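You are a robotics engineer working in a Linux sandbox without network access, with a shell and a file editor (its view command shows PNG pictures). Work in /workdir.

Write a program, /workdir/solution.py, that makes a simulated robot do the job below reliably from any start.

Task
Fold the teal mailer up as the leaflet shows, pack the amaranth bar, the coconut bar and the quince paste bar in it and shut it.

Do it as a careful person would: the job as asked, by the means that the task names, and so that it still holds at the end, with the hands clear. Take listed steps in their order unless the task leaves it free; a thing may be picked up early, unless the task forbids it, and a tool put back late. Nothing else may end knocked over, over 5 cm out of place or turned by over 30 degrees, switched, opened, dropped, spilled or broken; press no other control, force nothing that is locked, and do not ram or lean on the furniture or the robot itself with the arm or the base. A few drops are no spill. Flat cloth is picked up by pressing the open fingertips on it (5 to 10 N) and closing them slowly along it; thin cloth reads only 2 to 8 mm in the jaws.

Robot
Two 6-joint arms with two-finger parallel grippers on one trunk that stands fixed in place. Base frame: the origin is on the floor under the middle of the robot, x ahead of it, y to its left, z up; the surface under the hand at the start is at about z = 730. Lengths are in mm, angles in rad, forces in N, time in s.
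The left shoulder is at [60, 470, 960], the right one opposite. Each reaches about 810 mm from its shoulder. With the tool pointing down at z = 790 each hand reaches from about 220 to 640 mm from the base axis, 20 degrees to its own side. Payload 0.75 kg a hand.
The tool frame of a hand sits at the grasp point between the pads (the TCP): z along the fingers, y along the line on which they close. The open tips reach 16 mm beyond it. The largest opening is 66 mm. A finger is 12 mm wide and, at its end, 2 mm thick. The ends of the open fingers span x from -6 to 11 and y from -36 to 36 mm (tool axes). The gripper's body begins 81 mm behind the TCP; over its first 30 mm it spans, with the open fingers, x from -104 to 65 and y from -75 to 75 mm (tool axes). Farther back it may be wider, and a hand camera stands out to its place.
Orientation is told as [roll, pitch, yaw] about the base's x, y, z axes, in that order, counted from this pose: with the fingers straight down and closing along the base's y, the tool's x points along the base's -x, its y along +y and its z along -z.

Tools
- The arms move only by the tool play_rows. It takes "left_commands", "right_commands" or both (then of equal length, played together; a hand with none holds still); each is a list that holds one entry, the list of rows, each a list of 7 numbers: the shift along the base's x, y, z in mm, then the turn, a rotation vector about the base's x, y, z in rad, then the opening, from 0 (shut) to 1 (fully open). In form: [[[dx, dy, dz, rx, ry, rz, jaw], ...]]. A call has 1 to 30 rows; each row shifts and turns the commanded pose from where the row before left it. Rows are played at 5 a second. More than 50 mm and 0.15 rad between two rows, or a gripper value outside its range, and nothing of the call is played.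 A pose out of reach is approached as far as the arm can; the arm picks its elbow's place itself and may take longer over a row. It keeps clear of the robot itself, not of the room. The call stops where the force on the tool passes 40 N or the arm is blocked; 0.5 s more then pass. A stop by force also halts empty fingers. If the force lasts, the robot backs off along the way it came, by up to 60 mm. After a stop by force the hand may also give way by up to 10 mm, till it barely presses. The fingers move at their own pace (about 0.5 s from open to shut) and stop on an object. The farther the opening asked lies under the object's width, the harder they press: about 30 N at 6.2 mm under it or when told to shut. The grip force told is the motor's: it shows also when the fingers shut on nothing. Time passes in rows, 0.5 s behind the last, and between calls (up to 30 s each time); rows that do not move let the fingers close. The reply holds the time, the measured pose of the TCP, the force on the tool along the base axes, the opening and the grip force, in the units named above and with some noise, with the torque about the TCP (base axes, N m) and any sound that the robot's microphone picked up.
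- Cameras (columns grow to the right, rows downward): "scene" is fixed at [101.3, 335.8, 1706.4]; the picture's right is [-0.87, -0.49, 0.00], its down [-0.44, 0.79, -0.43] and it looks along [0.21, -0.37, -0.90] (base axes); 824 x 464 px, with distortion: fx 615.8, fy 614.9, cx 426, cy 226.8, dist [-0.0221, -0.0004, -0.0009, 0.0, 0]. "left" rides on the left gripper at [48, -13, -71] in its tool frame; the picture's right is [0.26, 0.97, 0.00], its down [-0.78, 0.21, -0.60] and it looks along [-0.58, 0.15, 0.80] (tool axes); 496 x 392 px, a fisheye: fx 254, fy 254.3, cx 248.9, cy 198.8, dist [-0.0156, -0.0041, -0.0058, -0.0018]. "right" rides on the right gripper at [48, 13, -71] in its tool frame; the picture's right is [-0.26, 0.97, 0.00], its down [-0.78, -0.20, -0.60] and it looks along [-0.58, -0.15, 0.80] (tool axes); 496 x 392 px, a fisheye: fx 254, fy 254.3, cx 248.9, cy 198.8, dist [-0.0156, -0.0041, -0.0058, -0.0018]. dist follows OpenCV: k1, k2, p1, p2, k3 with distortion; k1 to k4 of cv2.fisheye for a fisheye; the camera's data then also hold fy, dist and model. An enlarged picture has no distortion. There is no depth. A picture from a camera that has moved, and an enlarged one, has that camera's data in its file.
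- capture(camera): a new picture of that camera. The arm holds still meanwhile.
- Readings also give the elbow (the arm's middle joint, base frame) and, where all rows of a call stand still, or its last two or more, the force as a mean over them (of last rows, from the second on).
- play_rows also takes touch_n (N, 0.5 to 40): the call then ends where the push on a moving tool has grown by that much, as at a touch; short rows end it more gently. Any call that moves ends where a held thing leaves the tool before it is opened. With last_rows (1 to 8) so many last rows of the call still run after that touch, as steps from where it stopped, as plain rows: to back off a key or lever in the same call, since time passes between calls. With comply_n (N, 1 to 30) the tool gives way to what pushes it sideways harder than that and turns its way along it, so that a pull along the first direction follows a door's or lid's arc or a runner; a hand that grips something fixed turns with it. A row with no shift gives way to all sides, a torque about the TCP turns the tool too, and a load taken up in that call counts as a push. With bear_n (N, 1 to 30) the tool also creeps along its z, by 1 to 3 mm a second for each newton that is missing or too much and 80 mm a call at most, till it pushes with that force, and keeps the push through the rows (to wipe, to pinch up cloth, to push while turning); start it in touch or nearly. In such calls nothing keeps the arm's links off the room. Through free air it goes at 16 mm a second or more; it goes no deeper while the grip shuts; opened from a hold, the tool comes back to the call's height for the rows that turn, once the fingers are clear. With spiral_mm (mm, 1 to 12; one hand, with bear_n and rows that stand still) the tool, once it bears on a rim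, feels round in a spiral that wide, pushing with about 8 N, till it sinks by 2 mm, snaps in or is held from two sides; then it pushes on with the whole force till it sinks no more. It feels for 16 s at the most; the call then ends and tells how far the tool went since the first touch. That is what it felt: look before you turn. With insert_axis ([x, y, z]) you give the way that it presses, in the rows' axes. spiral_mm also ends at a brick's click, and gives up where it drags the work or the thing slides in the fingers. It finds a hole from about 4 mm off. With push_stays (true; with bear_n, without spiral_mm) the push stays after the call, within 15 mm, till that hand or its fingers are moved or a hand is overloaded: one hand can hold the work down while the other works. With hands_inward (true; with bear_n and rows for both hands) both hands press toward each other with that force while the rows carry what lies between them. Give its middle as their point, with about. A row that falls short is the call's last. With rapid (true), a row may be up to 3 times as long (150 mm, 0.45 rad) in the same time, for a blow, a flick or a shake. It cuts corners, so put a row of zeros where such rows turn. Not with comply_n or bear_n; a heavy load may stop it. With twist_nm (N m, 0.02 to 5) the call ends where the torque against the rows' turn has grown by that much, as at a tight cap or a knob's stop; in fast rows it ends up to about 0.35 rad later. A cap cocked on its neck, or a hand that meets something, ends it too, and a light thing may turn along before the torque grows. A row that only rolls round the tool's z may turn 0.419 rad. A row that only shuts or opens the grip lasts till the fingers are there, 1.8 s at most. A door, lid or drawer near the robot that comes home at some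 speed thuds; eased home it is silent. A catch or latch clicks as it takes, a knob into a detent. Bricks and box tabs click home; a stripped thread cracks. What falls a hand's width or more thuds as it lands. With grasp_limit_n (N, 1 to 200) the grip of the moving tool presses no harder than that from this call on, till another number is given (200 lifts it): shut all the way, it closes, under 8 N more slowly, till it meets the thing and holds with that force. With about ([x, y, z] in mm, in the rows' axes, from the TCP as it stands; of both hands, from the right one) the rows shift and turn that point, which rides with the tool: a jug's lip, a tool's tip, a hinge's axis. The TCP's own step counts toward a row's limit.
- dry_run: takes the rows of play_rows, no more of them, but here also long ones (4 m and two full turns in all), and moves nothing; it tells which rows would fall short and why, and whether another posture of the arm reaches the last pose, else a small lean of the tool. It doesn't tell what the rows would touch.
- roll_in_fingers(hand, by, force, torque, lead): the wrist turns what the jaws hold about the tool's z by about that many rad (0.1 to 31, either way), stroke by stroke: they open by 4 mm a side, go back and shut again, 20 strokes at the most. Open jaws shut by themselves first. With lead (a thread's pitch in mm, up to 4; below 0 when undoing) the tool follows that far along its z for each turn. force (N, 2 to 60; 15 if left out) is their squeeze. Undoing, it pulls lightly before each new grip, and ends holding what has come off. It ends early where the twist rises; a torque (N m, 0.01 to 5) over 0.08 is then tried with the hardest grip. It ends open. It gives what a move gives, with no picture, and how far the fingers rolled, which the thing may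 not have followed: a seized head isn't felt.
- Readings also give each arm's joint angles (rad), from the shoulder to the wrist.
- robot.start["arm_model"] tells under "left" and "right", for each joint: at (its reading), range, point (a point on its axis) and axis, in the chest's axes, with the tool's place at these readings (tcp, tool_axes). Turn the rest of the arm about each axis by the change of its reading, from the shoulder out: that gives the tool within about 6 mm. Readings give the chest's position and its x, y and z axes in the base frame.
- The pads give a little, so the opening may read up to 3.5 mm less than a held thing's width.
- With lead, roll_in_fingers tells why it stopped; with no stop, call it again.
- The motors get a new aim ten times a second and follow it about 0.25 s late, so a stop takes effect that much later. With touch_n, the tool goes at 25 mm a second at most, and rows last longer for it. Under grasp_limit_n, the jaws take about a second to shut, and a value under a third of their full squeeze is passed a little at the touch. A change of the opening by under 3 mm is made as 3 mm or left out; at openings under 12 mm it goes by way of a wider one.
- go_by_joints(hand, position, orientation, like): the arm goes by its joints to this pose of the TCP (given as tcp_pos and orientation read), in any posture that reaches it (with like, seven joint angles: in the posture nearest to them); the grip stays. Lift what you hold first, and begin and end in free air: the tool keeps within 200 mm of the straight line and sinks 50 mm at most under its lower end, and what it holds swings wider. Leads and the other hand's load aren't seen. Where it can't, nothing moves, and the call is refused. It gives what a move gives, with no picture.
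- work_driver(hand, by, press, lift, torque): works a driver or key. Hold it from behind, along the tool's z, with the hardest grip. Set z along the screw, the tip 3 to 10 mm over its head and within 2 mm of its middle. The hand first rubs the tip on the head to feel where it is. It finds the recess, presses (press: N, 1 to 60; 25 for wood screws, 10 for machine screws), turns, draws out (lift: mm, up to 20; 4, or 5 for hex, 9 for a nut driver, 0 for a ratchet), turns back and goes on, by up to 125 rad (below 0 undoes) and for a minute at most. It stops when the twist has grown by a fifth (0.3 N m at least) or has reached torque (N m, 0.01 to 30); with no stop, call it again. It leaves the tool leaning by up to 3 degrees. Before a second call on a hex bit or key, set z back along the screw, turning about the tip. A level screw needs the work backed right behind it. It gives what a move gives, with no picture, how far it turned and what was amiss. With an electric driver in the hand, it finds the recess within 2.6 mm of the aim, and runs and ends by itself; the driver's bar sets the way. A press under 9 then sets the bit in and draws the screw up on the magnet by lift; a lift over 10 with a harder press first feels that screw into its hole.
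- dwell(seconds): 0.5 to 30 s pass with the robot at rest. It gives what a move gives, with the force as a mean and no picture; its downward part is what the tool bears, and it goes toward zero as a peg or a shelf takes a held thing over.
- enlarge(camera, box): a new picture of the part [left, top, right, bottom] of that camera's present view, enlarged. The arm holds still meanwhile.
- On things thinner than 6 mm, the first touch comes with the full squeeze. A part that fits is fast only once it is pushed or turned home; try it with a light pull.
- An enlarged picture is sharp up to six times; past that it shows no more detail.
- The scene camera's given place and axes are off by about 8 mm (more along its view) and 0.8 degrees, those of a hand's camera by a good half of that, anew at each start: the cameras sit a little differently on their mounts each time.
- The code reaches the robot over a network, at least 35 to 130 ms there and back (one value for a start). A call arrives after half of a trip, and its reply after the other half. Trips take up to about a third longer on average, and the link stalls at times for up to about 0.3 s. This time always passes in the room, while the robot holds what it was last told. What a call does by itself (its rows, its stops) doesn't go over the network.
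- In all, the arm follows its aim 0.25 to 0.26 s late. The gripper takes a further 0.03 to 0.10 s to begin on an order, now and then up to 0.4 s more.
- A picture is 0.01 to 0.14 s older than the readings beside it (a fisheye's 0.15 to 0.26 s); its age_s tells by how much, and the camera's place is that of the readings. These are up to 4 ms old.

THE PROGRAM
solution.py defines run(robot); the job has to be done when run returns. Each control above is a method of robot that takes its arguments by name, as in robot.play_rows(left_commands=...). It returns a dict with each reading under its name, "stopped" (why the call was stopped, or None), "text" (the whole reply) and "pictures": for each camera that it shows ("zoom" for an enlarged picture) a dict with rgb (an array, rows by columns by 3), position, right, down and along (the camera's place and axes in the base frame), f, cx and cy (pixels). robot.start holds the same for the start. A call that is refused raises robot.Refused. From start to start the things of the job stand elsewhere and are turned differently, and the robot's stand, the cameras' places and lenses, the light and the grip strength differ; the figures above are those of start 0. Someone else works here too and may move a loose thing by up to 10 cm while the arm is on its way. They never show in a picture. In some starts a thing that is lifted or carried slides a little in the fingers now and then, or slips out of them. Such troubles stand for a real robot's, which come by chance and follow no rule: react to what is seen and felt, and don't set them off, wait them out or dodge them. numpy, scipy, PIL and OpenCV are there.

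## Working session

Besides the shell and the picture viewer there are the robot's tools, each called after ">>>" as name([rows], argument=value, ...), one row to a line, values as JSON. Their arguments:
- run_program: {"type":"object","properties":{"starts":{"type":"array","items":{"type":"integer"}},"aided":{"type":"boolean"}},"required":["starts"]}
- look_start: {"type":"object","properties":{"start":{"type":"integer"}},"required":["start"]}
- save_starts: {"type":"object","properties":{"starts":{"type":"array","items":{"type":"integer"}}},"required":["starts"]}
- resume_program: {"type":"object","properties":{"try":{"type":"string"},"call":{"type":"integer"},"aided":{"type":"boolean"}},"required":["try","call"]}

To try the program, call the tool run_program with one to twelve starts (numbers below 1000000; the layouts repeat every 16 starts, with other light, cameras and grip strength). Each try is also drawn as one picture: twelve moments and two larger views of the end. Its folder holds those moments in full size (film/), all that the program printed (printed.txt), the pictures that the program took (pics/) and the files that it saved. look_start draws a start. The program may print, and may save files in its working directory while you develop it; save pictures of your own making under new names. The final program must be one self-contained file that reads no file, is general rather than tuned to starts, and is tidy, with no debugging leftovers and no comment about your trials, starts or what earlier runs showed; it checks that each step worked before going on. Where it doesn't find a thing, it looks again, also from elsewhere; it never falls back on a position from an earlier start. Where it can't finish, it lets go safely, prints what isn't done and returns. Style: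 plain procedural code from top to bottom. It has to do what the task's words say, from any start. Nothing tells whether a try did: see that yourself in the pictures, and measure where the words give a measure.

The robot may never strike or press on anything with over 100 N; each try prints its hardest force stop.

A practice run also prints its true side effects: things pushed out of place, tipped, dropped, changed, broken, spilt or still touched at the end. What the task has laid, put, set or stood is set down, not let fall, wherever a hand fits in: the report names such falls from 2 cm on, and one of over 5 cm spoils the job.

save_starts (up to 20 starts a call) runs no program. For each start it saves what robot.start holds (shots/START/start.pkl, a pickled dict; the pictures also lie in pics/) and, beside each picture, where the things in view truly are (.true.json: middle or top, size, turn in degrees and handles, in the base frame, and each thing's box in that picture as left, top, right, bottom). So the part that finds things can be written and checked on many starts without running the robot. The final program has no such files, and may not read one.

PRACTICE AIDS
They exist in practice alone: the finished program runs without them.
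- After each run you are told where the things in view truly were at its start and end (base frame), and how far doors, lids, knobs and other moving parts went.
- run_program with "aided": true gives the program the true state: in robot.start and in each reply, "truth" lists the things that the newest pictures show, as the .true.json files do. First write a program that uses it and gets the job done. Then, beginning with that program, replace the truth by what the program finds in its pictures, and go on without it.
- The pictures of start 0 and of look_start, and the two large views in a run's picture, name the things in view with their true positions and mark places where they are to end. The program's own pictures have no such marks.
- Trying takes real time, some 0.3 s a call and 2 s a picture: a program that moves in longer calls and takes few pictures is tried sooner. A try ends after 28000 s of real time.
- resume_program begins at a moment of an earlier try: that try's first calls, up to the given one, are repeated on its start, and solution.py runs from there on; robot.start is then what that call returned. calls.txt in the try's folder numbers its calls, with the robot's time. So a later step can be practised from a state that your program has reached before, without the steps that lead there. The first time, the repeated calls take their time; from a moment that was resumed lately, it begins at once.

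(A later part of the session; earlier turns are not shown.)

>>> run_program(starts=[227,214,211,174,202,228,229,231,233,235,236,237], aided=true)

```text
start 227: the program ran to its end; ended at 1180 s after 558 calls; force stops 0; side effects: none; picture: runs/094_start227/film.png
truly, at the start (base frame, mm): teal mailer middle [348.0, -111.0, 731.0], turned -68.0 degrees; amaranth bar middle [469.0, 162.0, 738.0], turned -83.0 degrees; teal mailer inside top [352.0, -110.0, 733.0], turned -68.0 degrees; coconut bar middle [371.0, 143.0, 738.0], turned 134.0 degrees; quince paste bar middle [570.0, 153.0, 738.0], turned 21.0 degrees; teal mailer front wall middle [274.0, -142.0, 731.0], turned to 0.0 degrees (shut 90.0, open 0.0); teal mailer back wall middle [424.0, -80.0, 731.0], turned to -0.0 degrees (shut 90.0, open 0.0); teal mailer left outer wall middle [306.0, -6.0, 731.0], turned to -0.0 degrees (shut 90.0, open 0.0); teal mailer left front ear middle [236.0, -46.0, 731.0], turned to -0.0 degrees (shut 90.0, open 0.0); teal mailer right outer wall middle [391.0, -216.0, 731.0], turned to -0.0 degrees (shut 90.0, open 0.0); teal mailer left back ear middle [383.0, 14.0, 731.0], turned to 0.0 degrees (shut 90.0, open 0.0); teal mailer right front ear middle [314.0, -236.0, 731.0], turned to -0.0 degrees (shut 90.0, open 0.0); teal mailer left wall top middle [293.0, 24.0, 731.0], turned to -0.0 degrees (shut 90.0, open 0.0); teal mailer right back ear middle [461.0, -176.0, 731.0], turned to 0.0 degrees (shut 90.0, open 0.0); teal mailer right wall top middle [404.0, -246.0, 731.0], turned to -0.0 degrees (shut 90.0, open 0.0); teal mailer left inner wall middle [281.0, 54.0, 731.0], turned to -0.0 degrees (shut 90.0, open 0.0)
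truly, at the end (base frame, mm): teal mailer middle [378.0, -37.0, 731.0], turned -89.0 degrees; amaranth bar middle [377.0, -44.0, 757.0], turned -89.0 degrees; teal mailer inside top [382.0, -37.0, 733.0], turned -89.0 degrees; coconut bar middle [377.0, -39.0, 741.0], turned 90.0 degrees; quince paste bar middle [376.0, -41.0, 773.0], turned -90.0 degrees; folded t-shirt middle [383.0, -435.0, 761.0], turned -89.0 degrees; folded t-shirt middle [375.0, -443.0, 740.0], turned -91.0 degrees; teal mailer right wall top middle [379.0, -117.0, 791.0], turned to 81.3 degrees (shut 90.0, open 0.0); teal mailer left wall top middle [377.0, 43.0, 791.0], turned to 82.3 degrees (shut 90.0, open 0.0); teal mailer right outer wall middle [379.0, -120.0, 761.0], turned to 89.6 degrees (shut 90.0, open 0.0); teal mailer right front ear middle [349.0, -117.0, 760.0], turned to 89.4 degrees (shut 90.0, open 0.0); teal mailer right inner wall middle [379.0, -113.0, 763.0], turned to 97.9 degrees (shut 90.0, open 0.0); teal mailer right lid wing middle [380.0, -106.0, 767.0], turned to 96.6 degrees (shut 90.0, open 0.0); teal mailer left outer wall middle [377.0, 47.0, 761.0], turned to 89.6 degrees (shut 90.0, open 0.0); teal mailer left front ear middle [348.0, 43.0, 760.0], turned to 89.4 degrees (shut 90.0, open 0.0); teal mailer left inner wall middle [377.0, 40.0, 763.0], turned to 97.0 degrees (shut 90.0, open 0.0)
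truly, parts that move: teal mailer front wall turns from 90 (shut) to 0 (open) degrees: 0 at the start, 0 to 139.8 on the way, 89.1 at the end; teal mailer back wall turns from 90 (shut) to 0 (open) degrees: -0 at the start, -0 to 94.7 on the way, 90.2 at the end; teal mailer left outer wall turns from 90 (shut) to 0 (open) degrees: -0 at the start, -0 to 90.6 on the way, 89.6 at the end; teal mailer left front ear turns from 90 (shut) to 0 (open) degrees: -0 at the start, -10.4 to 144.6 on the way, 89.4 at the end; teal mailer right outer wall turns from 90 (shut) to 0 (open) degrees: -0 at the start, -0 to 90.5 on the way, 89.6 at the end; teal mailer left back ear turns from 90 (shut) to 0 (open) degrees: 0 at the start, -8.5 to 154.3 on the way, 91.2 at the end; teal mailer right front ear turns from 90 (shut) to 0 (open) degrees: -0 at the start, -10.4 to 150.4 on the way, 89.4 at the end; teal mailer left wall top turns from 90 (shut) to 0 (open) degrees: -0 at the start, -0.1 to 95 on the way, 82.3 at the end
pack the third bar: the quince paste bar has been moved

start 214: the program ran to its end; ended at 1339 s after 642 calls; force stops 0; side effects: none; picture: runs/094_start214/film.png
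truly, at the start (base frame, mm): teal mailer middle [335.0, -59.0, 731.0], turned -71.0 degrees; amaranth bar middle [461.0, 186.0, 738.0], turned 88.0 degrees; teal mailer inside top [339.0, -57.0, 733.0], turned -71.0 degrees; coconut bar middle [308.0, 216.0, 738.0], turned -100.0 degrees; quince paste bar middle [589.0, 168.0, 738.0], turned 136.0 degrees; teal mailer right back ear middle [444.0, -130.0, 731.0], turned to 0.0 degrees (shut 90.0, open 0.0); teal mailer back wall middle [412.0, -32.0, 731.0], turned to -0.0 degrees (shut 90.0, open 0.0); teal mailer right outer wall middle [372.0, -166.0, 731.0], turned to -0.0 degrees (shut 90.0, open 0.0); teal mailer right wall top middle [383.0, -197.0, 731.0], turned to -0.0 degrees (shut 90.0, open 0.0); teal mailer right lid wing middle [518.0, -95.0, 731.0], turned to 0.0 degrees (shut 90.0, open 0.0); teal mailer lid middle [487.0, -7.0, 731.0], turned to -0.0 degrees (shut 90.0, open 0.0); teal mailer right inner wall middle [393.0, -227.0, 731.0], turned to -0.0 degrees (shut 90.0, open 0.0); teal mailer right front ear middle [293.0, -181.0, 731.0], turned to -0.0 degrees (shut 90.0, open 0.0); teal mailer left inner wall middle [278.0, 109.0, 731.0], turned to -0.0 degrees (shut 90.0, open 0.0); teal mailer front wall middle [259.0, -85.0, 731.0], turned to 0.0 degrees (shut 90.0, open 0.0); teal mailer left back ear middle [377.0, 64.0, 731.0], turned to 0.0 degrees (shut 90.0, open 0.0)
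truly, at the end (base frame, mm): teal mailer middle [371.0, -41.0, 732.0], turned -90.0 degrees; amaranth bar middle [367.0, -47.0, 773.0], turned 90.0 degrees; teal mailer inside top [375.0, -41.0, 733.0], turned -90.0 degrees; quince paste bar middle [370.0, -49.0, 757.0], turned 91.0 degrees; folded t-shirt middle [383.0, -385.0, 761.0], turned -89.0 degrees; folded t-shirt middle [375.0, -393.0, 740.0], turned -91.0 degrees; teal mailer right wall top middle [372.0, -121.0, 791.0], turned to 81.7 degrees (shut 90.0, open 0.0); teal mailer right outer wall middle [372.0, -125.0, 761.0], turned to 89.6 degrees (shut 90.0, open 0.0); teal mailer left wall top middle [371.0, 39.0, 790.0], turned to 94.8 degrees (shut 90.0, open 0.0); teal mailer right front ear middle [342.0, -121.0, 760.0], turned to 89.4 degrees (shut 90.0, open 0.0); teal mailer right inner wall middle [372.0, -117.0, 763.0], turned to 97.5 degrees (shut 90.0, open 0.0); teal mailer right lid wing middle [373.0, -110.0, 767.0], turned to 98.6 degrees (shut 90.0, open 0.0); teal mailer left outer wall middle [371.0, 42.0, 761.0], turned to 89.6 degrees (shut 90.0, open 0.0); teal mailer left front ear middle [342.0, 39.0, 760.0], turned to 89.4 degrees (shut 90.0, open 0.0); teal mailer left inner wall middle [371.0, 35.0, 761.0], turned to 84.5 degrees (shut 90.0, open 0.0); teal mailer left lid wing middle [372.0, 29.0, 767.0], turned to 94.4 degrees (shut 90.0, open 0.0)
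truly, parts that move: teal mailer right back ear turns from 90 (shut) to 0 (open) degrees: 0 at the start, -1.2 to 148.7 on the way, 89.5 at the end; teal mailer back wall turns from 90 (shut) to 0 (open) degrees: -0 at the start, -0 to 94.3 on the way, 91.3 at the end; teal mailer right outer wall turns from 90 (shut) to 0 (open) degrees: -0 at the start, -0 to 90.5 on the way, 89.6 at the end; teal mailer right wall top turns from 90 (shut) to 0 (open) degrees: -0 at the start, -0.9 to 98.6 on the way, 81.7 at the end; teal mailer right lid wing turns from 90 (shut) to 0 (open) degrees: 0 at the start, 0 to 165.5 on the way, 98.6 at the end; teal mailer lid turns from 90 (shut) to 0 (open) degrees: -0 at the start, -81.7 to 91.4 on the way, 91.3 at the end; teal mailer right inner wall turns from 90 (shut) to 0 (open) degrees: -0 at the start, -0 to 109.1 on the way, 97.5 at the end; teal mailer right front ear turns from 90 (shut) to 0 (open) degrees: -0 at the start, -9 to 150.8 on the way, 89.4 at the end
shut the lid: the right camera does not see the mailer as it should lie
shut the lid: the right camera does not see the mailer as it should lie

start 211: the program ran to its end; ended at 1152 s after 531 calls; force stops 0; side effects: none; picture: runs/094_start211/film.png
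truly, at the start (base frame, mm): teal mailer middle [348.0, -111.0, 731.0], turned -68.0 degrees; amaranth bar middle [469.0, 162.0, 738.0], turned -83.0 degrees; teal mailer inside top [352.0, -110.0, 733.0], turned -68.0 degrees; coconut bar middle [371.0, 143.0, 738.0], turned 134.0 degrees; quince paste bar middle [570.0, 153.0, 738.0], turned 21.0 degrees; teal mailer left lid wing middle [462.0, 36.0, 731.0], turned to 0.0 degrees (shut 90.0, open 0.0); teal mailer left inner wall middle [281.0, 54.0, 731.0], turned to -0.0 degrees (shut 90.0, open 0.0); teal mailer left back ear middle [383.0, 14.0, 731.0], turned to 0.0 degrees (shut 90.0, open 0.0); teal mailer left wall top middle [293.0, 24.0, 731.0], turned to -0.0 degrees (shut 90.0, open 0.0); teal mailer front wall middle [274.0, -142.0, 731.0], turned to 0.0 degrees (shut 90.0, open 0.0); teal mailer right front ear middle [314.0, -236.0, 731.0], turned to -0.0 degrees (shut 90.0, open 0.0); teal mailer left outer wall middle [306.0, -6.0, 731.0], turned to -0.0 degrees (shut 90.0, open 0.0); teal mailer right outer wall middle [391.0, -216.0, 731.0], turned to -0.0 degrees (shut 90.0, open 0.0); teal mailer back wall middle [424.0, -80.0, 731.0], turned to -0.0 degrees (shut 90.0, open 0.0); teal mailer left front ear middle [236.0, -46.0, 731.0], turned to -0.0 degrees (shut 90.0, open 0.0); teal mailer right wall top middle [404.0, -246.0, 731.0], turned to -0.0 degrees (shut 90.0, open 0.0)
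truly, at the end (base frame, mm): teal mailer middle [381.0, -38.0, 731.0], turned -91.0 degrees; amaranth bar middle [378.0, -45.0, 741.0], turned -90.0 degrees; teal mailer inside top [385.0, -38.0, 733.0], turned -91.0 degrees; coconut bar middle [380.0, -39.0, 773.0], turned 90.0 degrees; quince paste bar middle [375.0, -41.0, 757.0], turned -91.0 degrees; folded t-shirt middle [383.0, -435.0, 761.0], turned -89.0 degrees; folded t-shirt middle [375.0, -443.0, 740.0], turned -91.0 degrees; teal mailer right wall top middle [380.0, -118.0, 791.0], turned to 84.8 degrees (shut 90.0, open 0.0); teal mailer left wall top middle [381.0, 42.0, 791.0], turned to 85.5 degrees (shut 90.0, open 0.0); teal mailer right outer wall middle [380.0, -122.0, 761.0], turned to 89.5 degrees (shut 90.0, open 0.0); teal mailer right front ear middle [351.0, -118.0, 760.0], turned to 89.4 degrees (shut 90.0, open 0.0); teal mailer right inner wall middle [380.0, -114.0, 762.0], turned to 94.5 degrees (shut 90.0, open 0.0); teal mailer right lid wing middle [381.0, -108.0, 767.0], turned to 96.3 degrees (shut 90.0, open 0.0); teal mailer left outer wall middle [382.0, 46.0, 761.0], turned to 89.6 degrees (shut 90.0, open 0.0); teal mailer right back ear middle [408.0, -118.0, 759.0], turned to 89.5 degrees (shut 90.0, open 0.0); teal mailer left front ear middle [352.0, 42.0, 760.0], turned to 89.8 degrees (shut 90.0, open 0.0)
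truly, parts that move: teal mailer left lid wing turns from 90 (shut) to 0 (open) degrees: 0 at the start, 0 to 157.6 on the way, 93.5 at the end; teal mailer left inner wall turns from 90 (shut) to 0 (open) degrees: -0 at the start, -0 to 109.5 on the way, 93.8 at the end; teal mailer left back ear turns from 90 (shut) to 0 (open) degrees: 0 at the start, -8.3 to 155.7 on the way, 89.9 at the end; teal mailer left wall top turns from 90 (shut) to 0 (open) degrees: -0 at the start, -0.1 to 93.8 on the way, 85.5 at the end; teal mailer front wall turns from 90 (shut) to 0 (open) degrees: 0 at the start, 0 to 138.5 on the way, 89.1 at the end; teal mailer right front ear turns from 90 (shut) to 0 (open) degrees: -0 at the start, -7.7 to 149.9 on the way, 89.4 at the end; teal mailer left outer wall turns from 90 (shut) to 0 (open) degrees: -0 at the start, -0 to 91 on the way, 89.6 at the end; teal mailer right outer wall turns from 90 (shut) to 0 (open) degrees: -0 at the start, -0 to 90.5 on the way, 89.5 at the end

start 174: the program ran to its end; ended at 1435 s after 690 calls; force stops 0; side effects: none; picture: runs/094_start174/film.png
truly, at the start (base frame, mm): teal mailer middle [438.0, -93.0, 731.0], turned -130.0 degrees; amaranth bar middle [334.0, 78.0, 738.0], turned -100.0 degrees; teal mailer inside top [441.0, -96.0, 733.0], turned -130.0 degrees; coconut bar middle [259.0, 122.0, 738.0], turned 108.0 degrees; quince paste bar middle [597.0, 139.0, 738.0], turned 160.0 degrees; teal mailer left front ear middle [443.0, 36.0, 731.0], turned to -0.0 degrees (shut 90.0, open 0.0); teal mailer right front ear middle [311.0, -120.0, 731.0], turned to -0.0 degrees (shut 90.0, open 0.0); teal mailer front wall middle [376.0, -41.0, 731.0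], turned to 0.0 degrees (shut 90.0, open 0.0); teal mailer right outer wall middle [365.0, -180.0, 731.0], turned to -0.0 degrees (shut 90.0, open 0.0); teal mailer right wall top middle [344.0, -205.0, 731.0], turned to -0.0 degrees (shut 90.0, open 0.0); teal mailer right inner wall middle [323.0, -229.0, 731.0], turned to -0.0 degrees (shut 90.0, open 0.0); teal mailer right back ear middle [433.0, -223.0, 731.0], turned to 0.0 degrees (shut 90.0, open 0.0); teal mailer left outer wall middle [511.0, -7.0, 731.0], turned to -0.0 degrees (shut 90.0, open 0.0); teal mailer left wall top middle [532.0, 18.0, 731.0], turned to -0.0 degrees (shut 90.0, open 0.0); teal mailer back wall middle [500.0, -146.0, 731.0], turned to -0.0 degrees (shut 90.0, open 0.0); teal mailer left inner wall middle [553.0, 42.0, 731.0], turned to -0.0 degrees (shut 90.0, open 0.0)
truly, at the end (base frame, mm): teal mailer middle [369.0, -38.0, 732.0], turned -89.0 degrees; amaranth bar middle [368.0, -45.0, 757.0], turned -89.0 degrees; teal mailer inside top [373.0, -38.0, 733.0], turned -89.0 degrees; coconut bar middle [369.0, -46.0, 741.0], turned 92.0 degrees; quince paste bar middle [367.0, -46.0, 773.0], turned 91.0 degrees; teal mailer right wall top middle [371.0, -118.0, 791.0], turned to 81.8 degrees (shut 90.0, open 0.0); folded t-shirt middle [383.0, -485.0, 761.0], turned -89.0 degrees; teal mailer right outer wall middle [371.0, -122.0, 761.0], turned to 89.6 degrees (shut 90.0, open 0.0); teal mailer right front ear middle [341.0, -119.0, 760.0], turned to 89.4 degrees (shut 90.0, open 0.0); folded t-shirt middle [375.0, -493.0, 740.0], turned -91.0 degrees; teal mailer right inner wall middle [371.0, -115.0, 763.0], turned to 97.4 degrees (shut 90.0, open 0.0); teal mailer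 left wall top middle [368.0, 42.0, 790.0], turned to 94.8 degrees (shut 90.0, open 0.0); teal mailer right lid wing middle [371.0, -108.0, 767.0], turned to 96.0 degrees (shut 90.0, open 0.0); teal mailer left outer wall middle [368.0, 45.0, 761.0], turned to 89.6 degrees (shut 90.0, open 0.0); teal mailer left front ear middle [339.0, 42.0, 760.0], turned to 89.4 degrees (shut 90.0, open 0.0); teal mailer left inner wall middle [368.0, 38.0, 761.0], turned to 84.4 degrees (shut 90.0, open 0.0)
truly, parts that move: teal mailer left front ear turns from 90 (shut) to 0 (open) degrees: -0 at the start, -12.5 to 136.9 on the way, 89.4 at the end; teal mailer right front ear turns from 90 (shut) to 0 (open) degrees: -0 at the start, -12.5 to 147.7 on the way, 89.4 at the end; teal mailer front wall turns from 90 (shut) to 0 (open) degrees: 0 at the start, 0 to 140.8 on the way, 89.1 at the end; teal mailer right outer wall turns from 90 (shut) to 0 (open) degrees: -0 at the start, -0 to 90.5 on the way, 89.6 at the end; teal mailer right wall top turns from 90 (shut) to 0 (open) degrees: -0 at the start, -0.2 to 98.4 on the way, 81.8 at the end; teal mailer right inner wall turns from 90 (shut) to 0 (open) degrees: -0 at the start, -0 to 109.3 on the way, 97.4 at the end; teal mailer right back ear turns from 90 (shut) to 0 (open) degrees: 0 at the start, -1.2 to 148.8 on the way, 89.5 at the end; teal mailer left outer wall turns from 90 (shut) to 0 (open) degrees: -0 at the start, -0 to 90.5 on the way, 89.6 at the end
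shut the lid: the right camera does not see the mailer as it should lie
shut the lid: the right camera does not see the mailer as it should lie

start 202: the program ran to its end; ended at 1550 s after 768 calls; force stops 0; side effects: none; picture: runs/094_start202/film.png
truly, at the start (base frame, mm): teal mailer middle [424.0, -62.0, 731.0], turned 160.0 degrees; amaranth bar middle [550.0, 112.0, 738.0], turned -71.0 degrees; teal mailer inside top [423.0, -66.0, 733.0], turned 160.0 degrees; coconut bar middle [402.0, 129.0, 738.0], turned 141.0 degrees; quince paste bar middle [631.0, 82.0, 738.0], turned 107.0 degrees; teal mailer right back ear middle [301.0, -102.0, 731.0], turned to 0.0 degrees (shut 90.0, open 0.0); teal mailer back wall middle [397.0, -138.0, 731.0], turned to -0.0 degrees (shut 90.0, open 0.0); teal mailer right outer wall middle [318.0, -23.0, 731.0], turned to -0.0 degrees (shut 90.0, open 0.0); teal mailer right lid wing middle [281.0, -181.0, 731.0], turned to 0.0 degrees (shut 90.0, open 0.0); teal mailer right front ear middle [356.0, 48.0, 731.0], turned to -0.0 degrees (shut 90.0, open 0.0); teal mailer right wall top middle [288.0, -12.0, 731.0], turned to -0.0 degrees (shut 90.0, open 0.0); teal mailer lid middle [369.0, -213.0, 731.0], turned to -0.0 degrees (shut 90.0, open 0.0); teal mailer front wall middle [452.0, 14.0, 731.0], turned to 0.0 degrees (shut 90.0, open 0.0); teal mailer right inner wall middle [258.0, -1.0, 731.0], turned to -0.0 degrees (shut 90.0, open 0.0); teal mailer left back ear middle [493.0, -172.0, 731.0], turned to 0.0 degrees (shut 90.0, open 0.0); teal mailer tuck flap middle [343.0, -284.0, 731.0], turned to -0.0 degrees (shut 90.0, open 0.0)
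truly, at the end (base frame, mm): teal mailer middle [361.0, -38.0, 732.0], turned -95.0 degrees; teal mailer inside top [365.0, -38.0, 733.0], turned -95.0 degrees; teal mailer right wall top middle [355.0, -118.0, 791.0], turned to 85.6 degrees (shut 90.0, open 0.0); folded t-shirt middle [383.0, -485.0, 761.0], turned -89.0 degrees; teal mailer left wall top middle [368.0, 42.0, 790.0], turned to 94.8 degrees (shut 90.0, open 0.0); teal mailer right outer wall middle [354.0, -121.0, 761.0], turned to 89.5 degrees (shut 90.0, open 0.0); folded t-shirt middle [375.0, -493.0, 740.0], turned -91.0 degrees; teal mailer right inner wall middle [355.0, -114.0, 762.0], turned to 93.7 degrees (shut 90.0, open 0.0); teal mailer right lid wing middle [357.0, -107.0, 767.0], turned to 96.1 degrees (shut 90.0, open 0.0); teal mailer right front ear middle [325.0, -115.0, 760.0], turned to 89.4 degrees (shut 90.0, open 0.0); teal mailer left outer wall middle [368.0, 46.0, 761.0], turned to 89.6 degrees (shut 90.0, open 0.0); teal mailer left front ear middle [339.0, 45.0, 760.0], turned to 89.4 degrees (shut 90.0, open 0.0); teal mailer left lid wing middle [368.0, 34.0, 767.0], turned to 90.9 degrees (shut 90.0, open 0.0); teal mailer left inner wall middle [368.0, 39.0, 761.0], turned to 84.5 degrees (shut 90.0, open 0.0); teal mailer lid middle [362.0, -38.0, 788.0], turned to 91.4 degrees (shut 90.0, open 0.0); teal mailer back wall middle [412.0, -42.0, 761.0], turned to 91.3 degrees (shut 90.0, open 0.0)
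truly, parts that move: teal mailer right back ear turns from 90 (shut) to 0 (open) degrees: 0 at the start, -1.2 to 149.4 on the way, 89.5 at the end; teal mailer back wall turns from 90 (shut) to 0 (open) degrees: -0 at the start, -0 to 94 on the way, 91.3 at the end; teal mailer right outer wall turns from 90 (shut) to 0 (open) degrees: -0 at the start, -0 to 90.5 on the way, 89.5 at the end; teal mailer right lid wing turns from 90 (shut) to 0 (open) degrees: 0 at the start, 0 to 160.9 on the way, 96.1 at the end; teal mailer right front ear turns from 90 (shut) to 0 (open) degrees: -0 at the start, -13.2 to 141 on the way, 89.4 at the end; teal mailer right wall top turns from 90 (shut) to 0 (open) degrees: -0 at the start, -0.1 to 98.6 on the way, 85.6 at the end; teal mailer lid turns from 90 (shut) to 0 (open) degrees: -0 at the start, -83.7 to 91.4 on the way, 91.4 at the end; teal mailer front wall turns from 90 (shut) to 0 (open) degrees: 0 at the start, 0 to 141.2 on the way, 89.1 at the end
pack the first bar: the coconut bar is no longer where it was seen
pack the first bar: the coconut bar is no longer where it was seen
pack the third bar: a move was cut short (stopped in row 3 (left hand): the held thing left the tool; the commanded pose is now the measured one)
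shut the lid: the right camera does not see the mailer as it should lie
shut the lid: something is in the way of the lid

start 228: the program ran to its end; ended at 1194 s after 574 calls; force stops 0; side effects: none; picture: runs/094_start228/film.png
truly, at the start (base frame, mm): teal mailer middle [347.0, -99.0, 731.0], turned -66.0 degrees; amaranth bar middle [437.0, 149.0, 738.0], turned -96.0 degrees; teal mailer inside top [350.0, -97.0, 733.0], turned -66.0 degrees; coconut bar middle [350.0, 193.0, 738.0], turned 164.0 degrees; quince paste bar middle [604.0, 192.0, 738.0], turned -162.0 degrees; teal mailer front wall middle [273.0, -131.0, 731.0], turned to 0.0 degrees (shut 90.0, open 0.0); teal mailer back wall middle [421.0, -66.0, 731.0], turned to -0.0 degrees (shut 90.0, open 0.0); teal mailer right outer wall middle [392.0, -202.0, 731.0], turned to -0.0 degrees (shut 90.0, open 0.0); teal mailer right front ear middle [315.0, -225.0, 731.0], turned to -0.0 degrees (shut 90.0, open 0.0); teal mailer left outer wall middle [301.0, 5.0, 731.0], turned to -0.0 degrees (shut 90.0, open 0.0); teal mailer left front ear middle [233.0, -37.0, 731.0], turned to -0.0 degrees (shut 90.0, open 0.0); teal mailer right back ear middle [461.0, -160.0, 731.0], turned to 0.0 degrees (shut 90.0, open 0.0); teal mailer right wall top middle [406.0, -232.0, 731.0], turned to -0.0 degrees (shut 90.0, open 0.0); teal mailer left back ear middle [378.0, 27.0, 731.0], turned to 0.0 degrees (shut 90.0, open 0.0); teal mailer left wall top middle [288.0, 35.0, 731.0], turned to -0.0 degrees (shut 90.0, open 0.0); teal mailer right inner wall middle [419.0, -261.0, 731.0], turned to -0.0 degrees (shut 90.0, open 0.0)
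truly, at the end (base frame, mm): teal mailer middle [376.0, -38.0, 731.0], turned -91.0 degrees; amaranth bar middle [372.0, -45.0, 773.0], turned -90.0 degrees; teal mailer inside top [380.0, -38.0, 733.0], turned -91.0 degrees; coconut bar middle [373.0, -44.0, 757.0], turned 90.0 degrees; quince paste bar middle [372.0, -42.0, 741.0], turned 89.0 degrees; folded t-shirt middle [383.0, -435.0, 761.0], turned -89.0 degrees; folded t-shirt middle [375.0, -443.0, 740.0], turned -91.0 degrees; teal mailer right wall top middle [375.0, -118.0, 791.0], turned to 84.8 degrees (shut 90.0, open 0.0); teal mailer left wall top middle [376.0, 42.0, 791.0], turned to 85.2 degrees (shut 90.0, open 0.0); teal mailer right outer wall middle [375.0, -121.0, 761.0], turned to 89.5 degrees (shut 90.0, open 0.0); teal mailer right front ear middle [345.0, -118.0, 760.0], turned to 89.4 degrees (shut 90.0, open 0.0); teal mailer right inner wall middle [375.0, -114.0, 762.0], turned to 94.5 degrees (shut 90.0, open 0.0); teal mailer right lid wing middle [376.0, -108.0, 767.0], turned to 95.2 degrees (shut 90.0, open 0.0); teal mailer right back ear middle [403.0, -118.0, 759.0], turned to 89.5 degrees (shut 90.0, open 0.0); teal mailer left outer wall middle [376.0, 46.0, 761.0], turned to 89.5 degrees (shut 90.0, open 0.0); teal mailer left front ear middle [347.0, 43.0, 760.0], turned to 89.4 degrees (shut 90.0, open 0.0)
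truly, parts that move: teal mailer front wall turns from 90 (shut) to 0 (open) degrees: 0 at the start, 0 to 139.1 on the way, 89.1 at the end; teal mailer back wall turns from 90 (shut) to 0 (open) degrees: -0 at the start, -0 to 94.2 on the way, 90.4 at the end; teal mailer right outer wall turns from 90 (shut) to 0 (open) degrees: -0 at the start, -0 to 90.5 on the way, 89.5 at the end; teal mailer right front ear turns from 90 (shut) to 0 (open) degrees: -0 at the start, -8.8 to 142.5 on the way, 89.4 at the end; teal mailer left outer wall turns from 90 (shut) to 0 (open) degrees: -0 at the start, -0 to 90.8 on the way, 89.5 at the end; teal mailer left front ear turns from 90 (shut) to 0 (open) degrees: -0 at the start, -8.8 to 142.3 on the way, 89.4 at the end; teal mailer right back ear turns from 90 (shut) to 0 (open) degrees: 0 at the start, -1.2 to 148.2 on the way, 89.5 at the end; teal mailer right wall top turns from 90 (shut) to 0 (open) degrees: -0 at the start, -0.7 to 98.6 on the way, 84.8 at the end

start 229: the program ran to its end; ended at 1224 s after 584 calls; force stops 0; side effects: none; picture: runs/094_start229/film.png
truly, at the start (base frame, mm): teal mailer middle [339.0, -106.0, 731.0], turned -55.0 degrees; amaranth bar middle [634.0, 163.0, 738.0], turned -57.0 degrees; teal mailer inside top [342.0, -104.0, 733.0], turned -55.0 degrees; coconut bar middle [284.0, 167.0, 738.0], turned 32.0 degrees; quince paste bar middle [518.0, 150.0, 738.0], turned -32.0 degrees; teal mailer left outer wall middle [274.0, -13.0, 731.0], turned to -0.0 degrees (shut 90.0, open 0.0); teal mailer left front ear middle [215.0, -67.0, 731.0], turned to -0.0 degrees (shut 90.0, open 0.0); teal mailer left wall top middle [255.0, 14.0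, 731.0], turned to -0.0 degrees (shut 90.0, open 0.0); teal mailer front wall middle [272.0, -152.0, 731.0], turned to 0.0 degrees (shut 90.0, open 0.0); teal mailer left back ear middle [346.0, 24.0, 731.0], turned to 0.0 degrees (shut 90.0, open 0.0); teal mailer left inner wall middle [237.0, 40.0, 731.0], turned to -0.0 degrees (shut 90.0, open 0.0); teal mailer left lid wing middle [417.0, 62.0, 731.0], turned to 0.0 degrees (shut 90.0, open 0.0); teal mailer back wall middle [405.0, -60.0, 731.0], turned to -0.0 degrees (shut 90.0, open 0.0); teal mailer right front ear middle [332.0, -235.0, 731.0], turned to -0.0 degrees (shut 90.0, open 0.0); teal mailer right outer wall middle [403.0, -199.0, 731.0], turned to -0.0 degrees (shut 90.0, open 0.0); teal mailer lid middle [470.0, -14.0, 731.0], turned to -0.0 degrees (shut 90.0, open 0.0)
truly, at the end (base frame, mm): teal mailer middle [375.0, -39.0, 732.0], turned -90.0 degrees; teal mailer inside top [379.0, -39.0, 733.0], turned -90.0 degrees; coconut bar middle [372.0, -43.0, 741.0], turned -90.0 degrees; quince paste bar middle [373.0, -43.0, 773.0], turned -90.0 degrees; folded t-shirt middle [383.0, -435.0, 761.0], turned -89.0 degrees; folded t-shirt middle [375.0, -443.0, 740.0], turned -91.0 degrees; teal mailer right wall top middle [374.0, -119.0, 791.0], turned to 83.7 degrees (shut 90.0, open 0.0); teal mailer left wall top middle [375.0, 42.0, 790.0], turned to 94.9 degrees (shut 90.0, open 0.0); teal mailer right outer wall middle [374.0, -122.0, 761.0], turned to 89.6 degrees (shut 90.0, open 0.0); teal mailer right front ear middle [345.0, -119.0, 760.0], turned to 89.4 degrees (shut 90.0, open 0.0); teal mailer right inner wall middle [374.0, -115.0, 763.0], turned to 95.6 degrees (shut 90.0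, open 0.0); teal mailer right lid wing middle [375.0, -108.0, 767.0], turned to 95.9 degrees (shut 90.0, open 0.0); teal mailer right back ear middle [403.0, -119.0, 759.0], turned to 89.5 degrees (shut 90.0, open 0.0); teal mailer left outer wall middle [375.0, 45.0, 761.0], turned to 89.6 degrees (shut 90.0, open 0.0); teal mailer left front ear middle [346.0, 42.0, 760.0], turned to 89.4 degrees (shut 90.0, open 0.0); teal mailer left inner wall middle [375.0, 38.0, 761.0], turned to 84.4 degrees (shut 90.0, open 0.0)
truly, parts that move: teal mailer left outer wall turns from 90 (shut) to 0 (open) degrees: -0 at the start, -0 to 91.2 on the way, 89.6 at the end; teal mailer left front ear turns from 90 (shut) to 0 (open) degrees: -0 at the start, -9.8 to 152.8 on the way, 89.4 at the end; teal mailer left wall top turns from 90 (shut) to 0 (open) degrees: -0 at the start, -0.1 to 95.1 on the way, 94.9 at the end; teal mailer front wall turns from 90 (shut) to 0 (open) degrees: 0 at the start, 0 to 139.5 on the way, 89.1 at the end; teal mailer left back ear turns from 90 (shut) to 0 (open) degrees: 0 at the start, -7.7 to 155.2 on the way, 89.5 at the end; teal mailer left inner wall turns from 90 (shut) to 0 (open) degrees: -0 at the start, -0 to 100.9 on the way, 84.4 at the end; teal mailer left lid wing turns from 90 (shut) to 0 (open) degrees: 0 at the start, 0 to 155.8 on the way, 93.1 at the end; teal mailer back wall turns from 90 (shut) to 0 (open) degrees: -0 at the start, -0 to 94.1 on the way, 90.3 at the end
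fold the right back ear: the right camera does not see the mailer as it should lie

start 231: the program ran to its end; ended at 1211 s after 578 calls; force stops 0; side effects: none; picture: runs/094_start231/film.png
truly, at the start (base frame, mm): teal mailer middle [331.0, -114.0, 731.0], turned -60.0 degrees; amaranth bar middle [432.0, 159.0, 738.0], turned -179.0 degrees; teal mailer inside top [334.0, -112.0, 733.0], turned -60.0 degrees; coconut bar middle [312.0, 124.0, 738.0], turned -46.0 degrees; quince paste bar middle [577.0, 141.0, 738.0], turned -154.0 degrees; teal mailer front wall middle [261.0, -155.0, 731.0], turned to 0.0 degrees (shut 90.0, open 0.0); teal mailer left back ear middle [348.0, 14.0, 731.0], turned to 0.0 degrees (shut 90.0, open 0.0); teal mailer back wall middle [401.0, -73.0, 731.0], turned to -0.0 degrees (shut 90.0, open 0.0); teal mailer left inner wall middle [241.0, 40.0, 731.0], turned to -0.0 degrees (shut 90.0, open 0.0); teal mailer left lid wing middle [423.0, 47.0, 731.0], turned to 0.0 degrees (shut 90.0, open 0.0); teal mailer left wall top middle [258.0, 12.0, 731.0], turned to -0.0 degrees (shut 90.0, open 0.0); teal mailer left outer wall middle [274.0, -16.0, 731.0], turned to -0.0 degrees (shut 90.0, open 0.0); teal mailer right outer wall middle [388.0, -212.0, 731.0], turned to -0.0 degrees (shut 90.0, open 0.0); teal mailer left front ear middle [211.0, -66.0, 731.0], turned to -0.0 degrees (shut 90.0, open 0.0); teal mailer right front ear middle [313.0, -243.0, 731.0], turned to -0.0 degrees (shut 90.0, open 0.0); teal mailer right back ear middle [451.0, -163.0, 731.0], turned to 0.0 degrees (shut 90.0, open 0.0)
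truly, at the end (base frame, mm): teal mailer middle [375.0, -40.0, 732.0], turned -92.0 degrees; amaranth bar middle [372.0, -46.0, 772.0], turned 87.0 degrees; teal mailer inside top [379.0, -40.0, 733.0], turned -92.0 degrees; coconut bar middle [374.0, -46.0, 741.0], turned -92.0 degrees; quince paste bar middle [372.0, -44.0, 757.0], turned 89.0 degrees; folded t-shirt middle [383.0, -435.0, 761.0], turned -89.0 degrees; folded t-shirt middle [375.0, -443.0, 740.0], turned -91.0 degrees; teal mailer right wall top middle [372.0, -120.0, 791.0], turned to 81.4 degrees (shut 90.0, open 0.0); teal mailer left wall top middle [378.0, 40.0, 790.0], turned to 94.8 degrees (shut 90.0, open 0.0); teal mailer right outer wall middle [372.0, -123.0, 761.0], turned to 89.6 degrees (shut 90.0, open 0.0); teal mailer right front ear middle [343.0, -119.0, 760.0], turned to 89.4 degrees (shut 90.0, open 0.0); teal mailer right inner wall middle [372.0, -116.0, 763.0], turned to 97.9 degrees (shut 90.0, open 0.0); teal mailer right lid wing middle [374.0, -109.0, 767.0], turned to 98.4 degrees (shut 90.0, open 0.0); teal mailer right back ear middle [401.0, -121.0, 759.0], turned to 89.5 degrees (shut 90.0, open 0.0); teal mailer left outer wall middle [378.0, 44.0, 761.0], turned to 89.6 degrees (shut 90.0, open 0.0); teal mailer left front ear middle [349.0, 41.0, 760.0], turned to 89.4 degrees (shut 90.0, open 0.0)
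truly, parts that move: teal mailer front wall turns from 90 (shut) to 0 (open) degrees: 0 at the start, 0 to 138.8 on the way, 89.1 at the end; teal mailer left back ear turns from 90 (shut) to 0 (open) degrees: 0 at the start, -8.2 to 155.2 on the way, 89.5 at the end; teal mailer back wall turns from 90 (shut) to 0 (open) degrees: -0 at the start, -0 to 95.1 on the way, 90.7 at the end; teal mailer left inner wall turns from 90 (shut) to 0 (open) degrees: -0 at the start, -0 to 109.3 on the way, 84.5 at the end; teal mailer left lid wing turns from 90 (shut) to 0 (open) degrees: 0 at the start, 0 to 159.5 on the way, 95.6 at the end; teal mailer left wall top turns from 90 (shut) to 0 (open) degrees: -0 at the start, -0.1 to 95.1 on the way, 94.8 at the end; teal mailer left outer wall turns from 90 (shut) to 0 (open) degrees: -0 at the start, -0 to 90.7 on the way, 89.6 at the end; teal mailer right outer wall turns from 90 (shut) to 0 (open) degrees: -0 at the start, -0.1 to 90.6 on the way, 89.6 at the end

start 233: the program ran to its end; ended at 1255 s after 595 calls; force stops 0; side effects: none; picture: runs/094_start233/film.png
truly, at the start (base frame, mm): teal mailer middle [394.0, -193.0, 731.0], turned -84.0 degrees; amaranth bar middle [535.0, 47.0, 738.0], turned 80.0 degrees; teal mailer inside top [398.0, -193.0, 733.0], turned -84.0 degrees; coconut bar middle [418.0, 49.0, 738.0], turned -9.0 degrees; quince paste bar middle [642.0, 87.0, 738.0], turned 117.0 degrees; teal mailer front wall middle [314.0, -202.0, 731.0], turned to 0.0 degrees (shut 90.0, open 0.0); teal mailer back wall middle [474.0, -185.0, 731.0], turned to -0.0 degrees (shut 90.0, open 0.0); teal mailer right front ear middle [325.0, -304.0, 731.0], turned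 to -0.0 degrees (shut 90.0, open 0.0); teal mailer right outer wall middle [406.0, -306.0, 731.0], turned to -0.0 degrees (shut 90.0, open 0.0); teal mailer left front ear middle [304.0, -100.0, 731.0], turned to -0.0 degrees (shut 90.0, open 0.0); teal mailer left outer wall middle [382.0, -81.0, 731.0], turned to -0.0 degrees (shut 90.0, open 0.0); teal mailer right wall top middle [409.0, -338.0, 731.0], turned to -0.0 degrees (shut 90.0, open 0.0); teal mailer right back ear middle [484.0, -287.0, 731.0], turned to 0.0 degrees (shut 90.0, open 0.0); teal mailer left inner wall middle [375.0, -16.0, 731.0], turned to -0.0 degrees (shut 90.0, open 0.0); teal mailer left back ear middle [462.0, -83.0, 731.0], turned to 0.0 degrees (shut 90.0, open 0.0); teal mailer left wall top middle [378.0, -48.0, 731.0], turned to -0.0 degrees (shut 90.0, open 0.0)
truly, at the end (base frame, mm): teal mailer middle [374.0, -34.0, 731.0], turned -90.0 degrees; amaranth bar middle [373.0, -45.0, 757.0], turned 91.0 degrees; teal mailer inside top [378.0, -34.0, 733.0], turned -90.0 degrees; coconut bar middle [372.0, -40.0, 741.0], turned -90.0 degrees; quince paste bar middle [372.0, -41.0, 773.0], turned 90.0 degrees; teal mailer right wall top middle [374.0, -114.0, 791.0], turned to 81.0 degrees (shut 90.0, open 0.0); folded t-shirt middle [433.0, -485.0, 761.0], turned -89.0 degrees; teal mailer left wall top middle [374.0, 47.0, 791.0], turned to 82.8 degrees (shut 90.0, open 0.0); teal mailer right outer wall middle [374.0, -117.0, 761.0], turned to 89.6 degrees (shut 90.0, open 0.0); teal mailer right front ear middle [345.0, -114.0, 760.0], turned to 89.4 degrees (shut 90.0, open 0.0); teal mailer right inner wall middle [374.0, -110.0, 763.0], turned to 98.2 degrees (shut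 90.0, open 0.0); teal mailer right lid wing middle [375.0, -104.0, 767.0], turned to 95.1 degrees (shut 90.0, open 0.0); folded t-shirt middle [425.0, -493.0, 740.0], turned -91.0 degrees; teal mailer left outer wall middle [374.0, 50.0, 761.0], turned to 89.6 degrees (shut 90.0, open 0.0); teal mailer left front ear middle [345.0, 47.0, 760.0], turned to 89.4 degrees (shut 90.0, open 0.0); teal mailer left inner wall middle [374.0, 43.0, 763.0], turned to 96.4 degrees (shut 90.0, open 0.0)
truly, parts that move: teal mailer front wall turns from 90 (shut) to 0 (open) degrees: 0 at the start, 0 to 140.2 on the way, 89.1 at the end; teal mailer back wall turns from 90 (shut) to 0 (open) degrees: -0 at the start, -0 to 95.1 on the way, 89.6 at the end; teal mailer right front ear turns from 90 (shut) to 0 (open) degrees: -0 at the start, -11.2 to 148.3 on the way, 89.4 at the end; teal mailer right outer wall turns from 90 (shut) to 0 (open) degrees: -0 at the start, -0 to 90.5 on the way, 89.6 at the end; teal mailer left front ear turns from 90 (shut) to 0 (open) degrees: -0 at the start, -11.2 to 141.5 on the way, 89.4 at the end; teal mailer left outer wall turns from 90 (shut) to 0 (open) degrees: -0 at the start, -0 to 90.6 on the way, 89.6 at the end; teal mailer right wall top turns from 90 (shut) to 0 (open) degrees: -0 at the start, -0.6 to 98.4 on the way, 81 at the end; teal mailer right back ear turns from 90 (shut) to 0 (open) degrees: 0 at the start, -1.2 to 147.2 on the way, 89.4 at the end
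pack the third bar: the quince paste bar has been moved

start 235: the program ran to its end; ended at 1195 s after 572 calls; force stops 0; side effects: none; picture: runs/094_start235/film.png
truly, at the start (base frame, mm): teal mailer middle [365.0, -45.0, 731.0], turned -114.0 degrees; amaranth bar middle [546.0, 122.0, 738.0], turned -85.0 degrees; teal mailer inside top [369.0, -46.0, 733.0], turned -114.0 degrees; coconut bar middle [341.0, 176.0, 738.0], turned -9.0 degrees; quince paste bar middle [637.0, 127.0, 738.0], turned 133.0 degrees; teal mailer right back ear middle [395.0, -171.0, 731.0], turned to 0.0 degrees (shut 90.0, open 0.0); teal mailer back wall middle [439.0, -78.0, 731.0], turned to -0.0 degrees (shut 90.0, open 0.0); teal mailer right outer wall middle [319.0, -148.0, 731.0], turned to -0.0 degrees (shut 90.0, open 0.0); teal mailer right lid wing middle [473.0, -196.0, 731.0], turned to 0.0 degrees (shut 90.0, open 0.0); teal mailer right wall top middle [305.0, -178.0, 731.0], turned to -0.0 degrees (shut 90.0, open 0.0); teal mailer lid middle [511.0, -111.0, 731.0], turned to -0.0 degrees (shut 90.0, open 0.0); teal mailer right inner wall middle [292.0, -207.0, 731.0], turned to -0.0 degrees (shut 90.0, open 0.0); teal mailer right front ear middle [250.0, -105.0, 731.0], turned to -0.0 degrees (shut 90.0, open 0.0); teal mailer front wall middle [292.0, -11.0, 731.0], turned to 0.0 degrees (shut 90.0, open 0.0); teal mailer left back ear middle [480.0, 16.0, 731.0], turned to 0.0 degrees (shut 90.0, open 0.0); teal mailer tuck flap middle [580.0, -142.0, 731.0], turned to -0.0 degrees (shut 90.0, open 0.0)
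truly, at the end (base frame, mm): teal mailer middle [383.0, -30.0, 731.0], turned -89.0 degrees; amaranth bar middle [382.0, -39.0, 741.0], turned -89.0 degrees; teal mailer inside top [387.0, -29.0, 733.0], turned -89.0 degrees; coconut bar middle [380.0, -38.0, 757.0], turned -89.0 degrees; quince paste bar middle [381.0, -42.0, 773.0], turned 91.0 degrees; folded t-shirt middle [433.0, -435.0, 761.0], turned -89.0 degrees; folded t-shirt middle [425.0, -443.0, 740.0], turned -91.0 degrees; teal mailer right wall top middle [384.0, -110.0, 791.0], turned to 80.9 degrees (shut 90.0, open 0.0); teal mailer left wall top middle [382.0, 51.0, 791.0], turned to 81.5 degrees (shut 90.0, open 0.0); teal mailer right outer wall middle [385.0, -113.0, 761.0], turned to 89.6 degrees (shut 90.0, open 0.0); teal mailer right front ear middle [355.0, -110.0, 760.0], turned to 89.4 degrees (shut 90.0, open 0.0); teal mailer right inner wall middle [384.0, -106.0, 763.0], turned to 98.3 degrees (shut 90.0, open 0.0); teal mailer right lid wing middle [385.0, -99.0, 767.0], turned to 97.9 degrees (shut 90.0, open 0.0); teal mailer right back ear middle [413.0, -109.0, 759.0], turned to 89.5 degrees (shut 90.0, open 0.0); teal mailer left outer wall middle [382.0, 54.0, 761.0], turned to 89.6 degrees (shut 90.0, open 0.0); teal mailer left front ear middle [352.0, 50.0, 760.0], turned to 89.4 degrees (shut 90.0, open 0.0)
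truly, parts that move: teal mailer right back ear turns from 90 (shut) to 0 (open) degrees: 0 at the start, -1.2 to 147.5 on the way, 89.5 at the end; teal mailer back wall turns from 90 (shut) to 0 (open) degrees: -0 at the start, -0 to 94.5 on the way, 90.8 at the end; teal mailer right outer wall turns from 90 (shut) to 0 (open) degrees: -0 at the start, -0 to 90.5 on the way, 89.6 at the end; teal mailer right lid wing turns from 90 (shut) to 0 (open) degrees: 0 at the start, 0 to 163.6 on the way, 97.9 at the end; teal mailer right wall top turns from 90 (shut) to 0 (open) degrees: -0 at the start, -0.8 to 98.6 on the way, 80.9 at the end; teal mailer lid turns from 90 (shut) to 0 (open) degrees: -0 at the start, -83 to 91.4 on the way, 91.3 at the end; teal mailer right inner wall turns from 90 (shut) to 0 (open) degrees: -0 at the start, -0 to 108.7 on the way, 98.3 at the end; teal mailer right front ear turns from 90 (shut) to 0 (open) degrees: -0 at the start, -11.4 to 147.1 on the way, 89.4 at the end

start 236: the program ran to its end; ended at 1192 s after 577 calls; force stops 0; side effects: none; picture: runs/094_start236/film.png
truly, at the start (base frame, mm): teal mailer middle [313.0, -87.0, 731.0], turned -76.0 degrees; amaranth bar middle [416.0, 150.0, 738.0], turned 26.0 degrees; teal mailer inside top [317.0, -86.0, 733.0], turned -76.0 degrees; coconut bar middle [271.0, 211.0, 738.0], turned -177.0 degrees; quince paste bar middle [523.0, 119.0, 738.0], turned -54.0 degrees; teal mailer right outer wall middle [341.0, -197.0, 731.0], turned to -0.0 degrees (shut 90.0, open 0.0); teal mailer back wall middle [392.0, -67.0, 731.0], turned to -0.0 degrees (shut 90.0, open 0.0); teal mailer right back ear middle [415.0, -167.0, 731.0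], turned to 0.0 degrees (shut 90.0, open 0.0); teal mailer front wall middle [235.0, -107.0, 731.0], turned to 0.0 degrees (shut 90.0, open 0.0); teal mailer right wall top middle [349.0, -229.0, 731.0], turned to -0.0 degrees (shut 90.0, open 0.0); teal mailer right front ear middle [261.0, -206.0, 731.0], turned to -0.0 degrees (shut 90.0, open 0.0); teal mailer left inner wall middle [270.0, 85.0, 731.0], turned to -0.0 degrees (shut 90.0, open 0.0); teal mailer right inner wall middle [357.0, -260.0, 731.0], turned to -0.0 degrees (shut 90.0, open 0.0); teal mailer left back ear middle [365.0, 32.0, 731.0], turned to 0.0 degrees (shut 90.0, open 0.0); teal mailer left wall top middle [278.0, 54.0, 731.0], turned to -0.0 degrees (shut 90.0, open 0.0); teal mailer lid middle [469.0, -48.0, 731.0], turned to -0.0 degrees (shut 90.0, open 0.0)
truly, at the end (base frame, mm): teal mailer middle [379.0, -29.0, 732.0], turned -89.0 degrees; amaranth bar middle [378.0, -41.0, 773.0], turned -89.0 degrees; teal mailer inside top [383.0, -29.0, 733.0], turned -89.0 degrees; coconut bar middle [377.0, -31.0, 741.0], turned 90.0 degrees; quince paste bar middle [377.0, -30.0, 757.0], turned -89.0 degrees; folded t-shirt middle [333.0, -385.0, 761.0], turned -89.0 degrees; folded t-shirt middle [325.0, -393.0, 740.0], turned -91.0 degrees; teal mailer right wall top middle [379.0, -109.0, 791.0], turned to 83.3 degrees (shut 90.0, open 0.0); teal mailer left wall top middle [378.0, 51.0, 790.0], turned to 94.9 degrees (shut 90.0, open 0.0); teal mailer right outer wall middle [379.0, -113.0, 761.0], turned to 89.6 degrees (shut 90.0, open 0.0); teal mailer right front ear middle [350.0, -109.0, 760.0], turned to 89.4 degrees (shut 90.0, open 0.0); teal mailer right inner wall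 middle [379.0, -105.0, 763.0], turned to 96.0 degrees (shut 90.0, open 0.0); teal mailer right lid wing middle [380.0, -99.0, 767.0], turned to 95.5 degrees (shut 90.0, open 0.0); teal mailer left outer wall middle [378.0, 54.0, 761.0], turned to 89.6 degrees (shut 90.0, open 0.0); teal mailer right back ear middle [408.0, -109.0, 759.0], turned to 89.5 degrees (shut 90.0, open 0.0); teal mailer left front ear middle [348.0, 51.0, 760.0], turned to 89.4 degrees (shut 90.0, open 0.0)
truly, parts that move: teal mailer right outer wall turns from 90 (shut) to 0 (open) degrees: -0 at the start, -0 to 90.5 on the way, 89.6 at the end; teal mailer back wall turns from 90 (shut) to 0 (open) degrees: -0 at the start, -0 to 94.5 on the way, 90.7 at the end; teal mailer right back ear turns from 90 (shut) to 0 (open) degrees: 0 at the start, -1.1 to 148.7 on the way, 89.5 at the end; teal mailer front wall turns from 90 (shut) to 0 (open) degrees: 0 at the start, 0 to 138.4 on the way, 89.1 at the end; teal mailer right wall top turns from 90 (shut) to 0 (open) degrees: -0 at the start, -0.7 to 98.3 on the way, 83.3 at the end; teal mailer right front ear turns from 90 (shut) to 0 (open) degrees: -0 at the start, -7.4 to 145.9 on the way, 89.4 at the end; teal mailer left inner wall turns from 90 (shut) to 0 (open) degrees: -0 at the start, -0 to 101.1 on the way, 84.4 at the end; teal mailer right inner wall turns from 90 (shut) to 0 (open) degrees: -0 at the start, -0 to 109.2 on the way, 96 at the end
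make room on the table: the quince paste bar is not in the fingers

start 237: the program ran to its end; ended at 1239 s after 584 calls; force stops 0; side effects: none; picture: runs/094_start237/film.png
truly, at the start (base frame, mm): teal mailer middle [391.0, -138.0, 731.0], turned -117.0 degrees; amaranth bar middle [449.0, 93.0, 738.0], turned 7.0 degrees; teal mailer inside top [394.0, -140.0, 733.0], turned -117.0 degrees; coconut bar middle [302.0, 123.0, 738.0], turned -92.0 degrees; quince paste bar middle [443.0, 161.0, 738.0], turned -13.0 degrees; teal mailer right outer wall middle [340.0, -239.0, 731.0], turned to -0.0 degrees (shut 90.0, open 0.0); teal mailer back wall middle [463.0, -175.0, 731.0], turned to -0.0 degrees (shut 90.0, open 0.0); teal mailer front wall middle [319.0, -102.0, 731.0], turned to 0.0 degrees (shut 90.0, open 0.0); teal mailer right back ear middle [415.0, -266.0, 731.0], turned to 0.0 degrees (shut 90.0, open 0.0); teal mailer right front ear middle [274.0, -194.0, 731.0], turned to -0.0 degrees (shut 90.0, open 0.0); teal mailer right wall top middle [325.0, -269.0, 731.0], turned to -0.0 degrees (shut 90.0, open 0.0); teal mailer right inner wall middle [310.0, -297.0, 731.0], turned to -0.0 degrees (shut 90.0, open 0.0); teal mailer left outer wall middle [442.0, -38.0, 731.0], turned to -0.0 degrees (shut 90.0, open 0.0); teal mailer left back ear middle [508.0, -83.0, 731.0], turned to 0.0 degrees (shut 90.0, open 0.0); teal mailer lid middle [534.0, -211.0, 731.0], turned to -0.0 degrees (shut 90.0, open 0.0); teal mailer left front ear middle [366.0, -11.0, 731.0], turned to -0.0 degrees (shut 90.0, open 0.0)
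truly, at the end (base frame, mm): teal mailer middle [375.0, -31.0, 731.0], turned -89.0 degrees; amaranth bar middle [371.0, -32.0, 757.0], turned -89.0 degrees; teal mailer inside top [379.0, -31.0, 733.0], turned -89.0 degrees; coconut bar middle [371.0, -38.0, 773.0], turned -89.0 degrees; quince paste bar middle [373.0, -35.0, 741.0], turned -89.0 degrees; folded t-shirt middle [383.0, -435.0, 761.0], turned -89.0 degrees; folded t-shirt middle [375.0, -443.0, 740.0], turned -91.0 degrees; teal mailer right wall top middle [376.0, -111.0, 791.0], turned to 83.8 degrees (shut 90.0, open 0.0); teal mailer left wall top middle [373.0, 50.0, 791.0], turned to 81.9 degrees (shut 90.0, open 0.0); teal mailer right outer wall middle [376.0, -114.0, 761.0], turned to 89.6 degrees (shut 90.0, open 0.0); teal mailer right front ear middle [347.0, -111.0, 760.0], turned to 89.4 degrees (shut 90.0, open 0.0); teal mailer right inner wall middle [376.0, -107.0, 763.0], turned to 95.4 degrees (shut 90.0, open 0.0); teal mailer right lid wing middle [377.0, -101.0, 767.0], turned to 95.0 degrees (shut 90.0, open 0.0); teal mailer right back ear middle [404.0, -110.0, 759.0], turned to 89.5 degrees (shut 90.0, open 0.0); teal mailer left outer wall middle [373.0, 53.0, 761.0], turned to 89.6 degrees (shut 90.0, open 0.0); teal mailer left front ear middle [344.0, 49.0, 760.0], turned to 89.5 degrees (shut 90.0, open 0.0)
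truly, parts that move: teal mailer right outer wall turns from 90 (shut) to 0 (open) degrees: -0 at the start, -0.1 to 90.5 on the way, 89.6 at the end; teal mailer back wall turns from 90 (shut) to 0 (open) degrees: -0 at the start, -0 to 94.7 on the way, 90.8 at the end; teal mailer front wall turns from 90 (shut) to 0 (open) degrees: 0 at the start, 0 to 139.7 on the way, 89.1 at the end; teal mailer right back ear turns from 90 (shut) to 0 (open) degrees: 0 at the start, -1.2 to 146.6 on the way, 89.5 at the end; teal mailer right front ear turns from 90 (shut) to 0 (open) degrees: -0 at the start, -10.2 to 148.4 on the way, 89.4 at the end; teal mailer right wall top turns from 90 (shut) to 0 (open) degrees: -0 at the start, -0.2 to 98.5 on the way, 83.8 at the end; teal mailer right inner wall turns from 90 (shut) to 0 (open) degrees: -0 at the start, -0 to 109 on the way, 95.4 at the end; teal mailer left outer wall turns from 90 (shut) to 0 (open) degrees: -0 at the start, -0 to 90.7 on the way, 89.6 at the end
```

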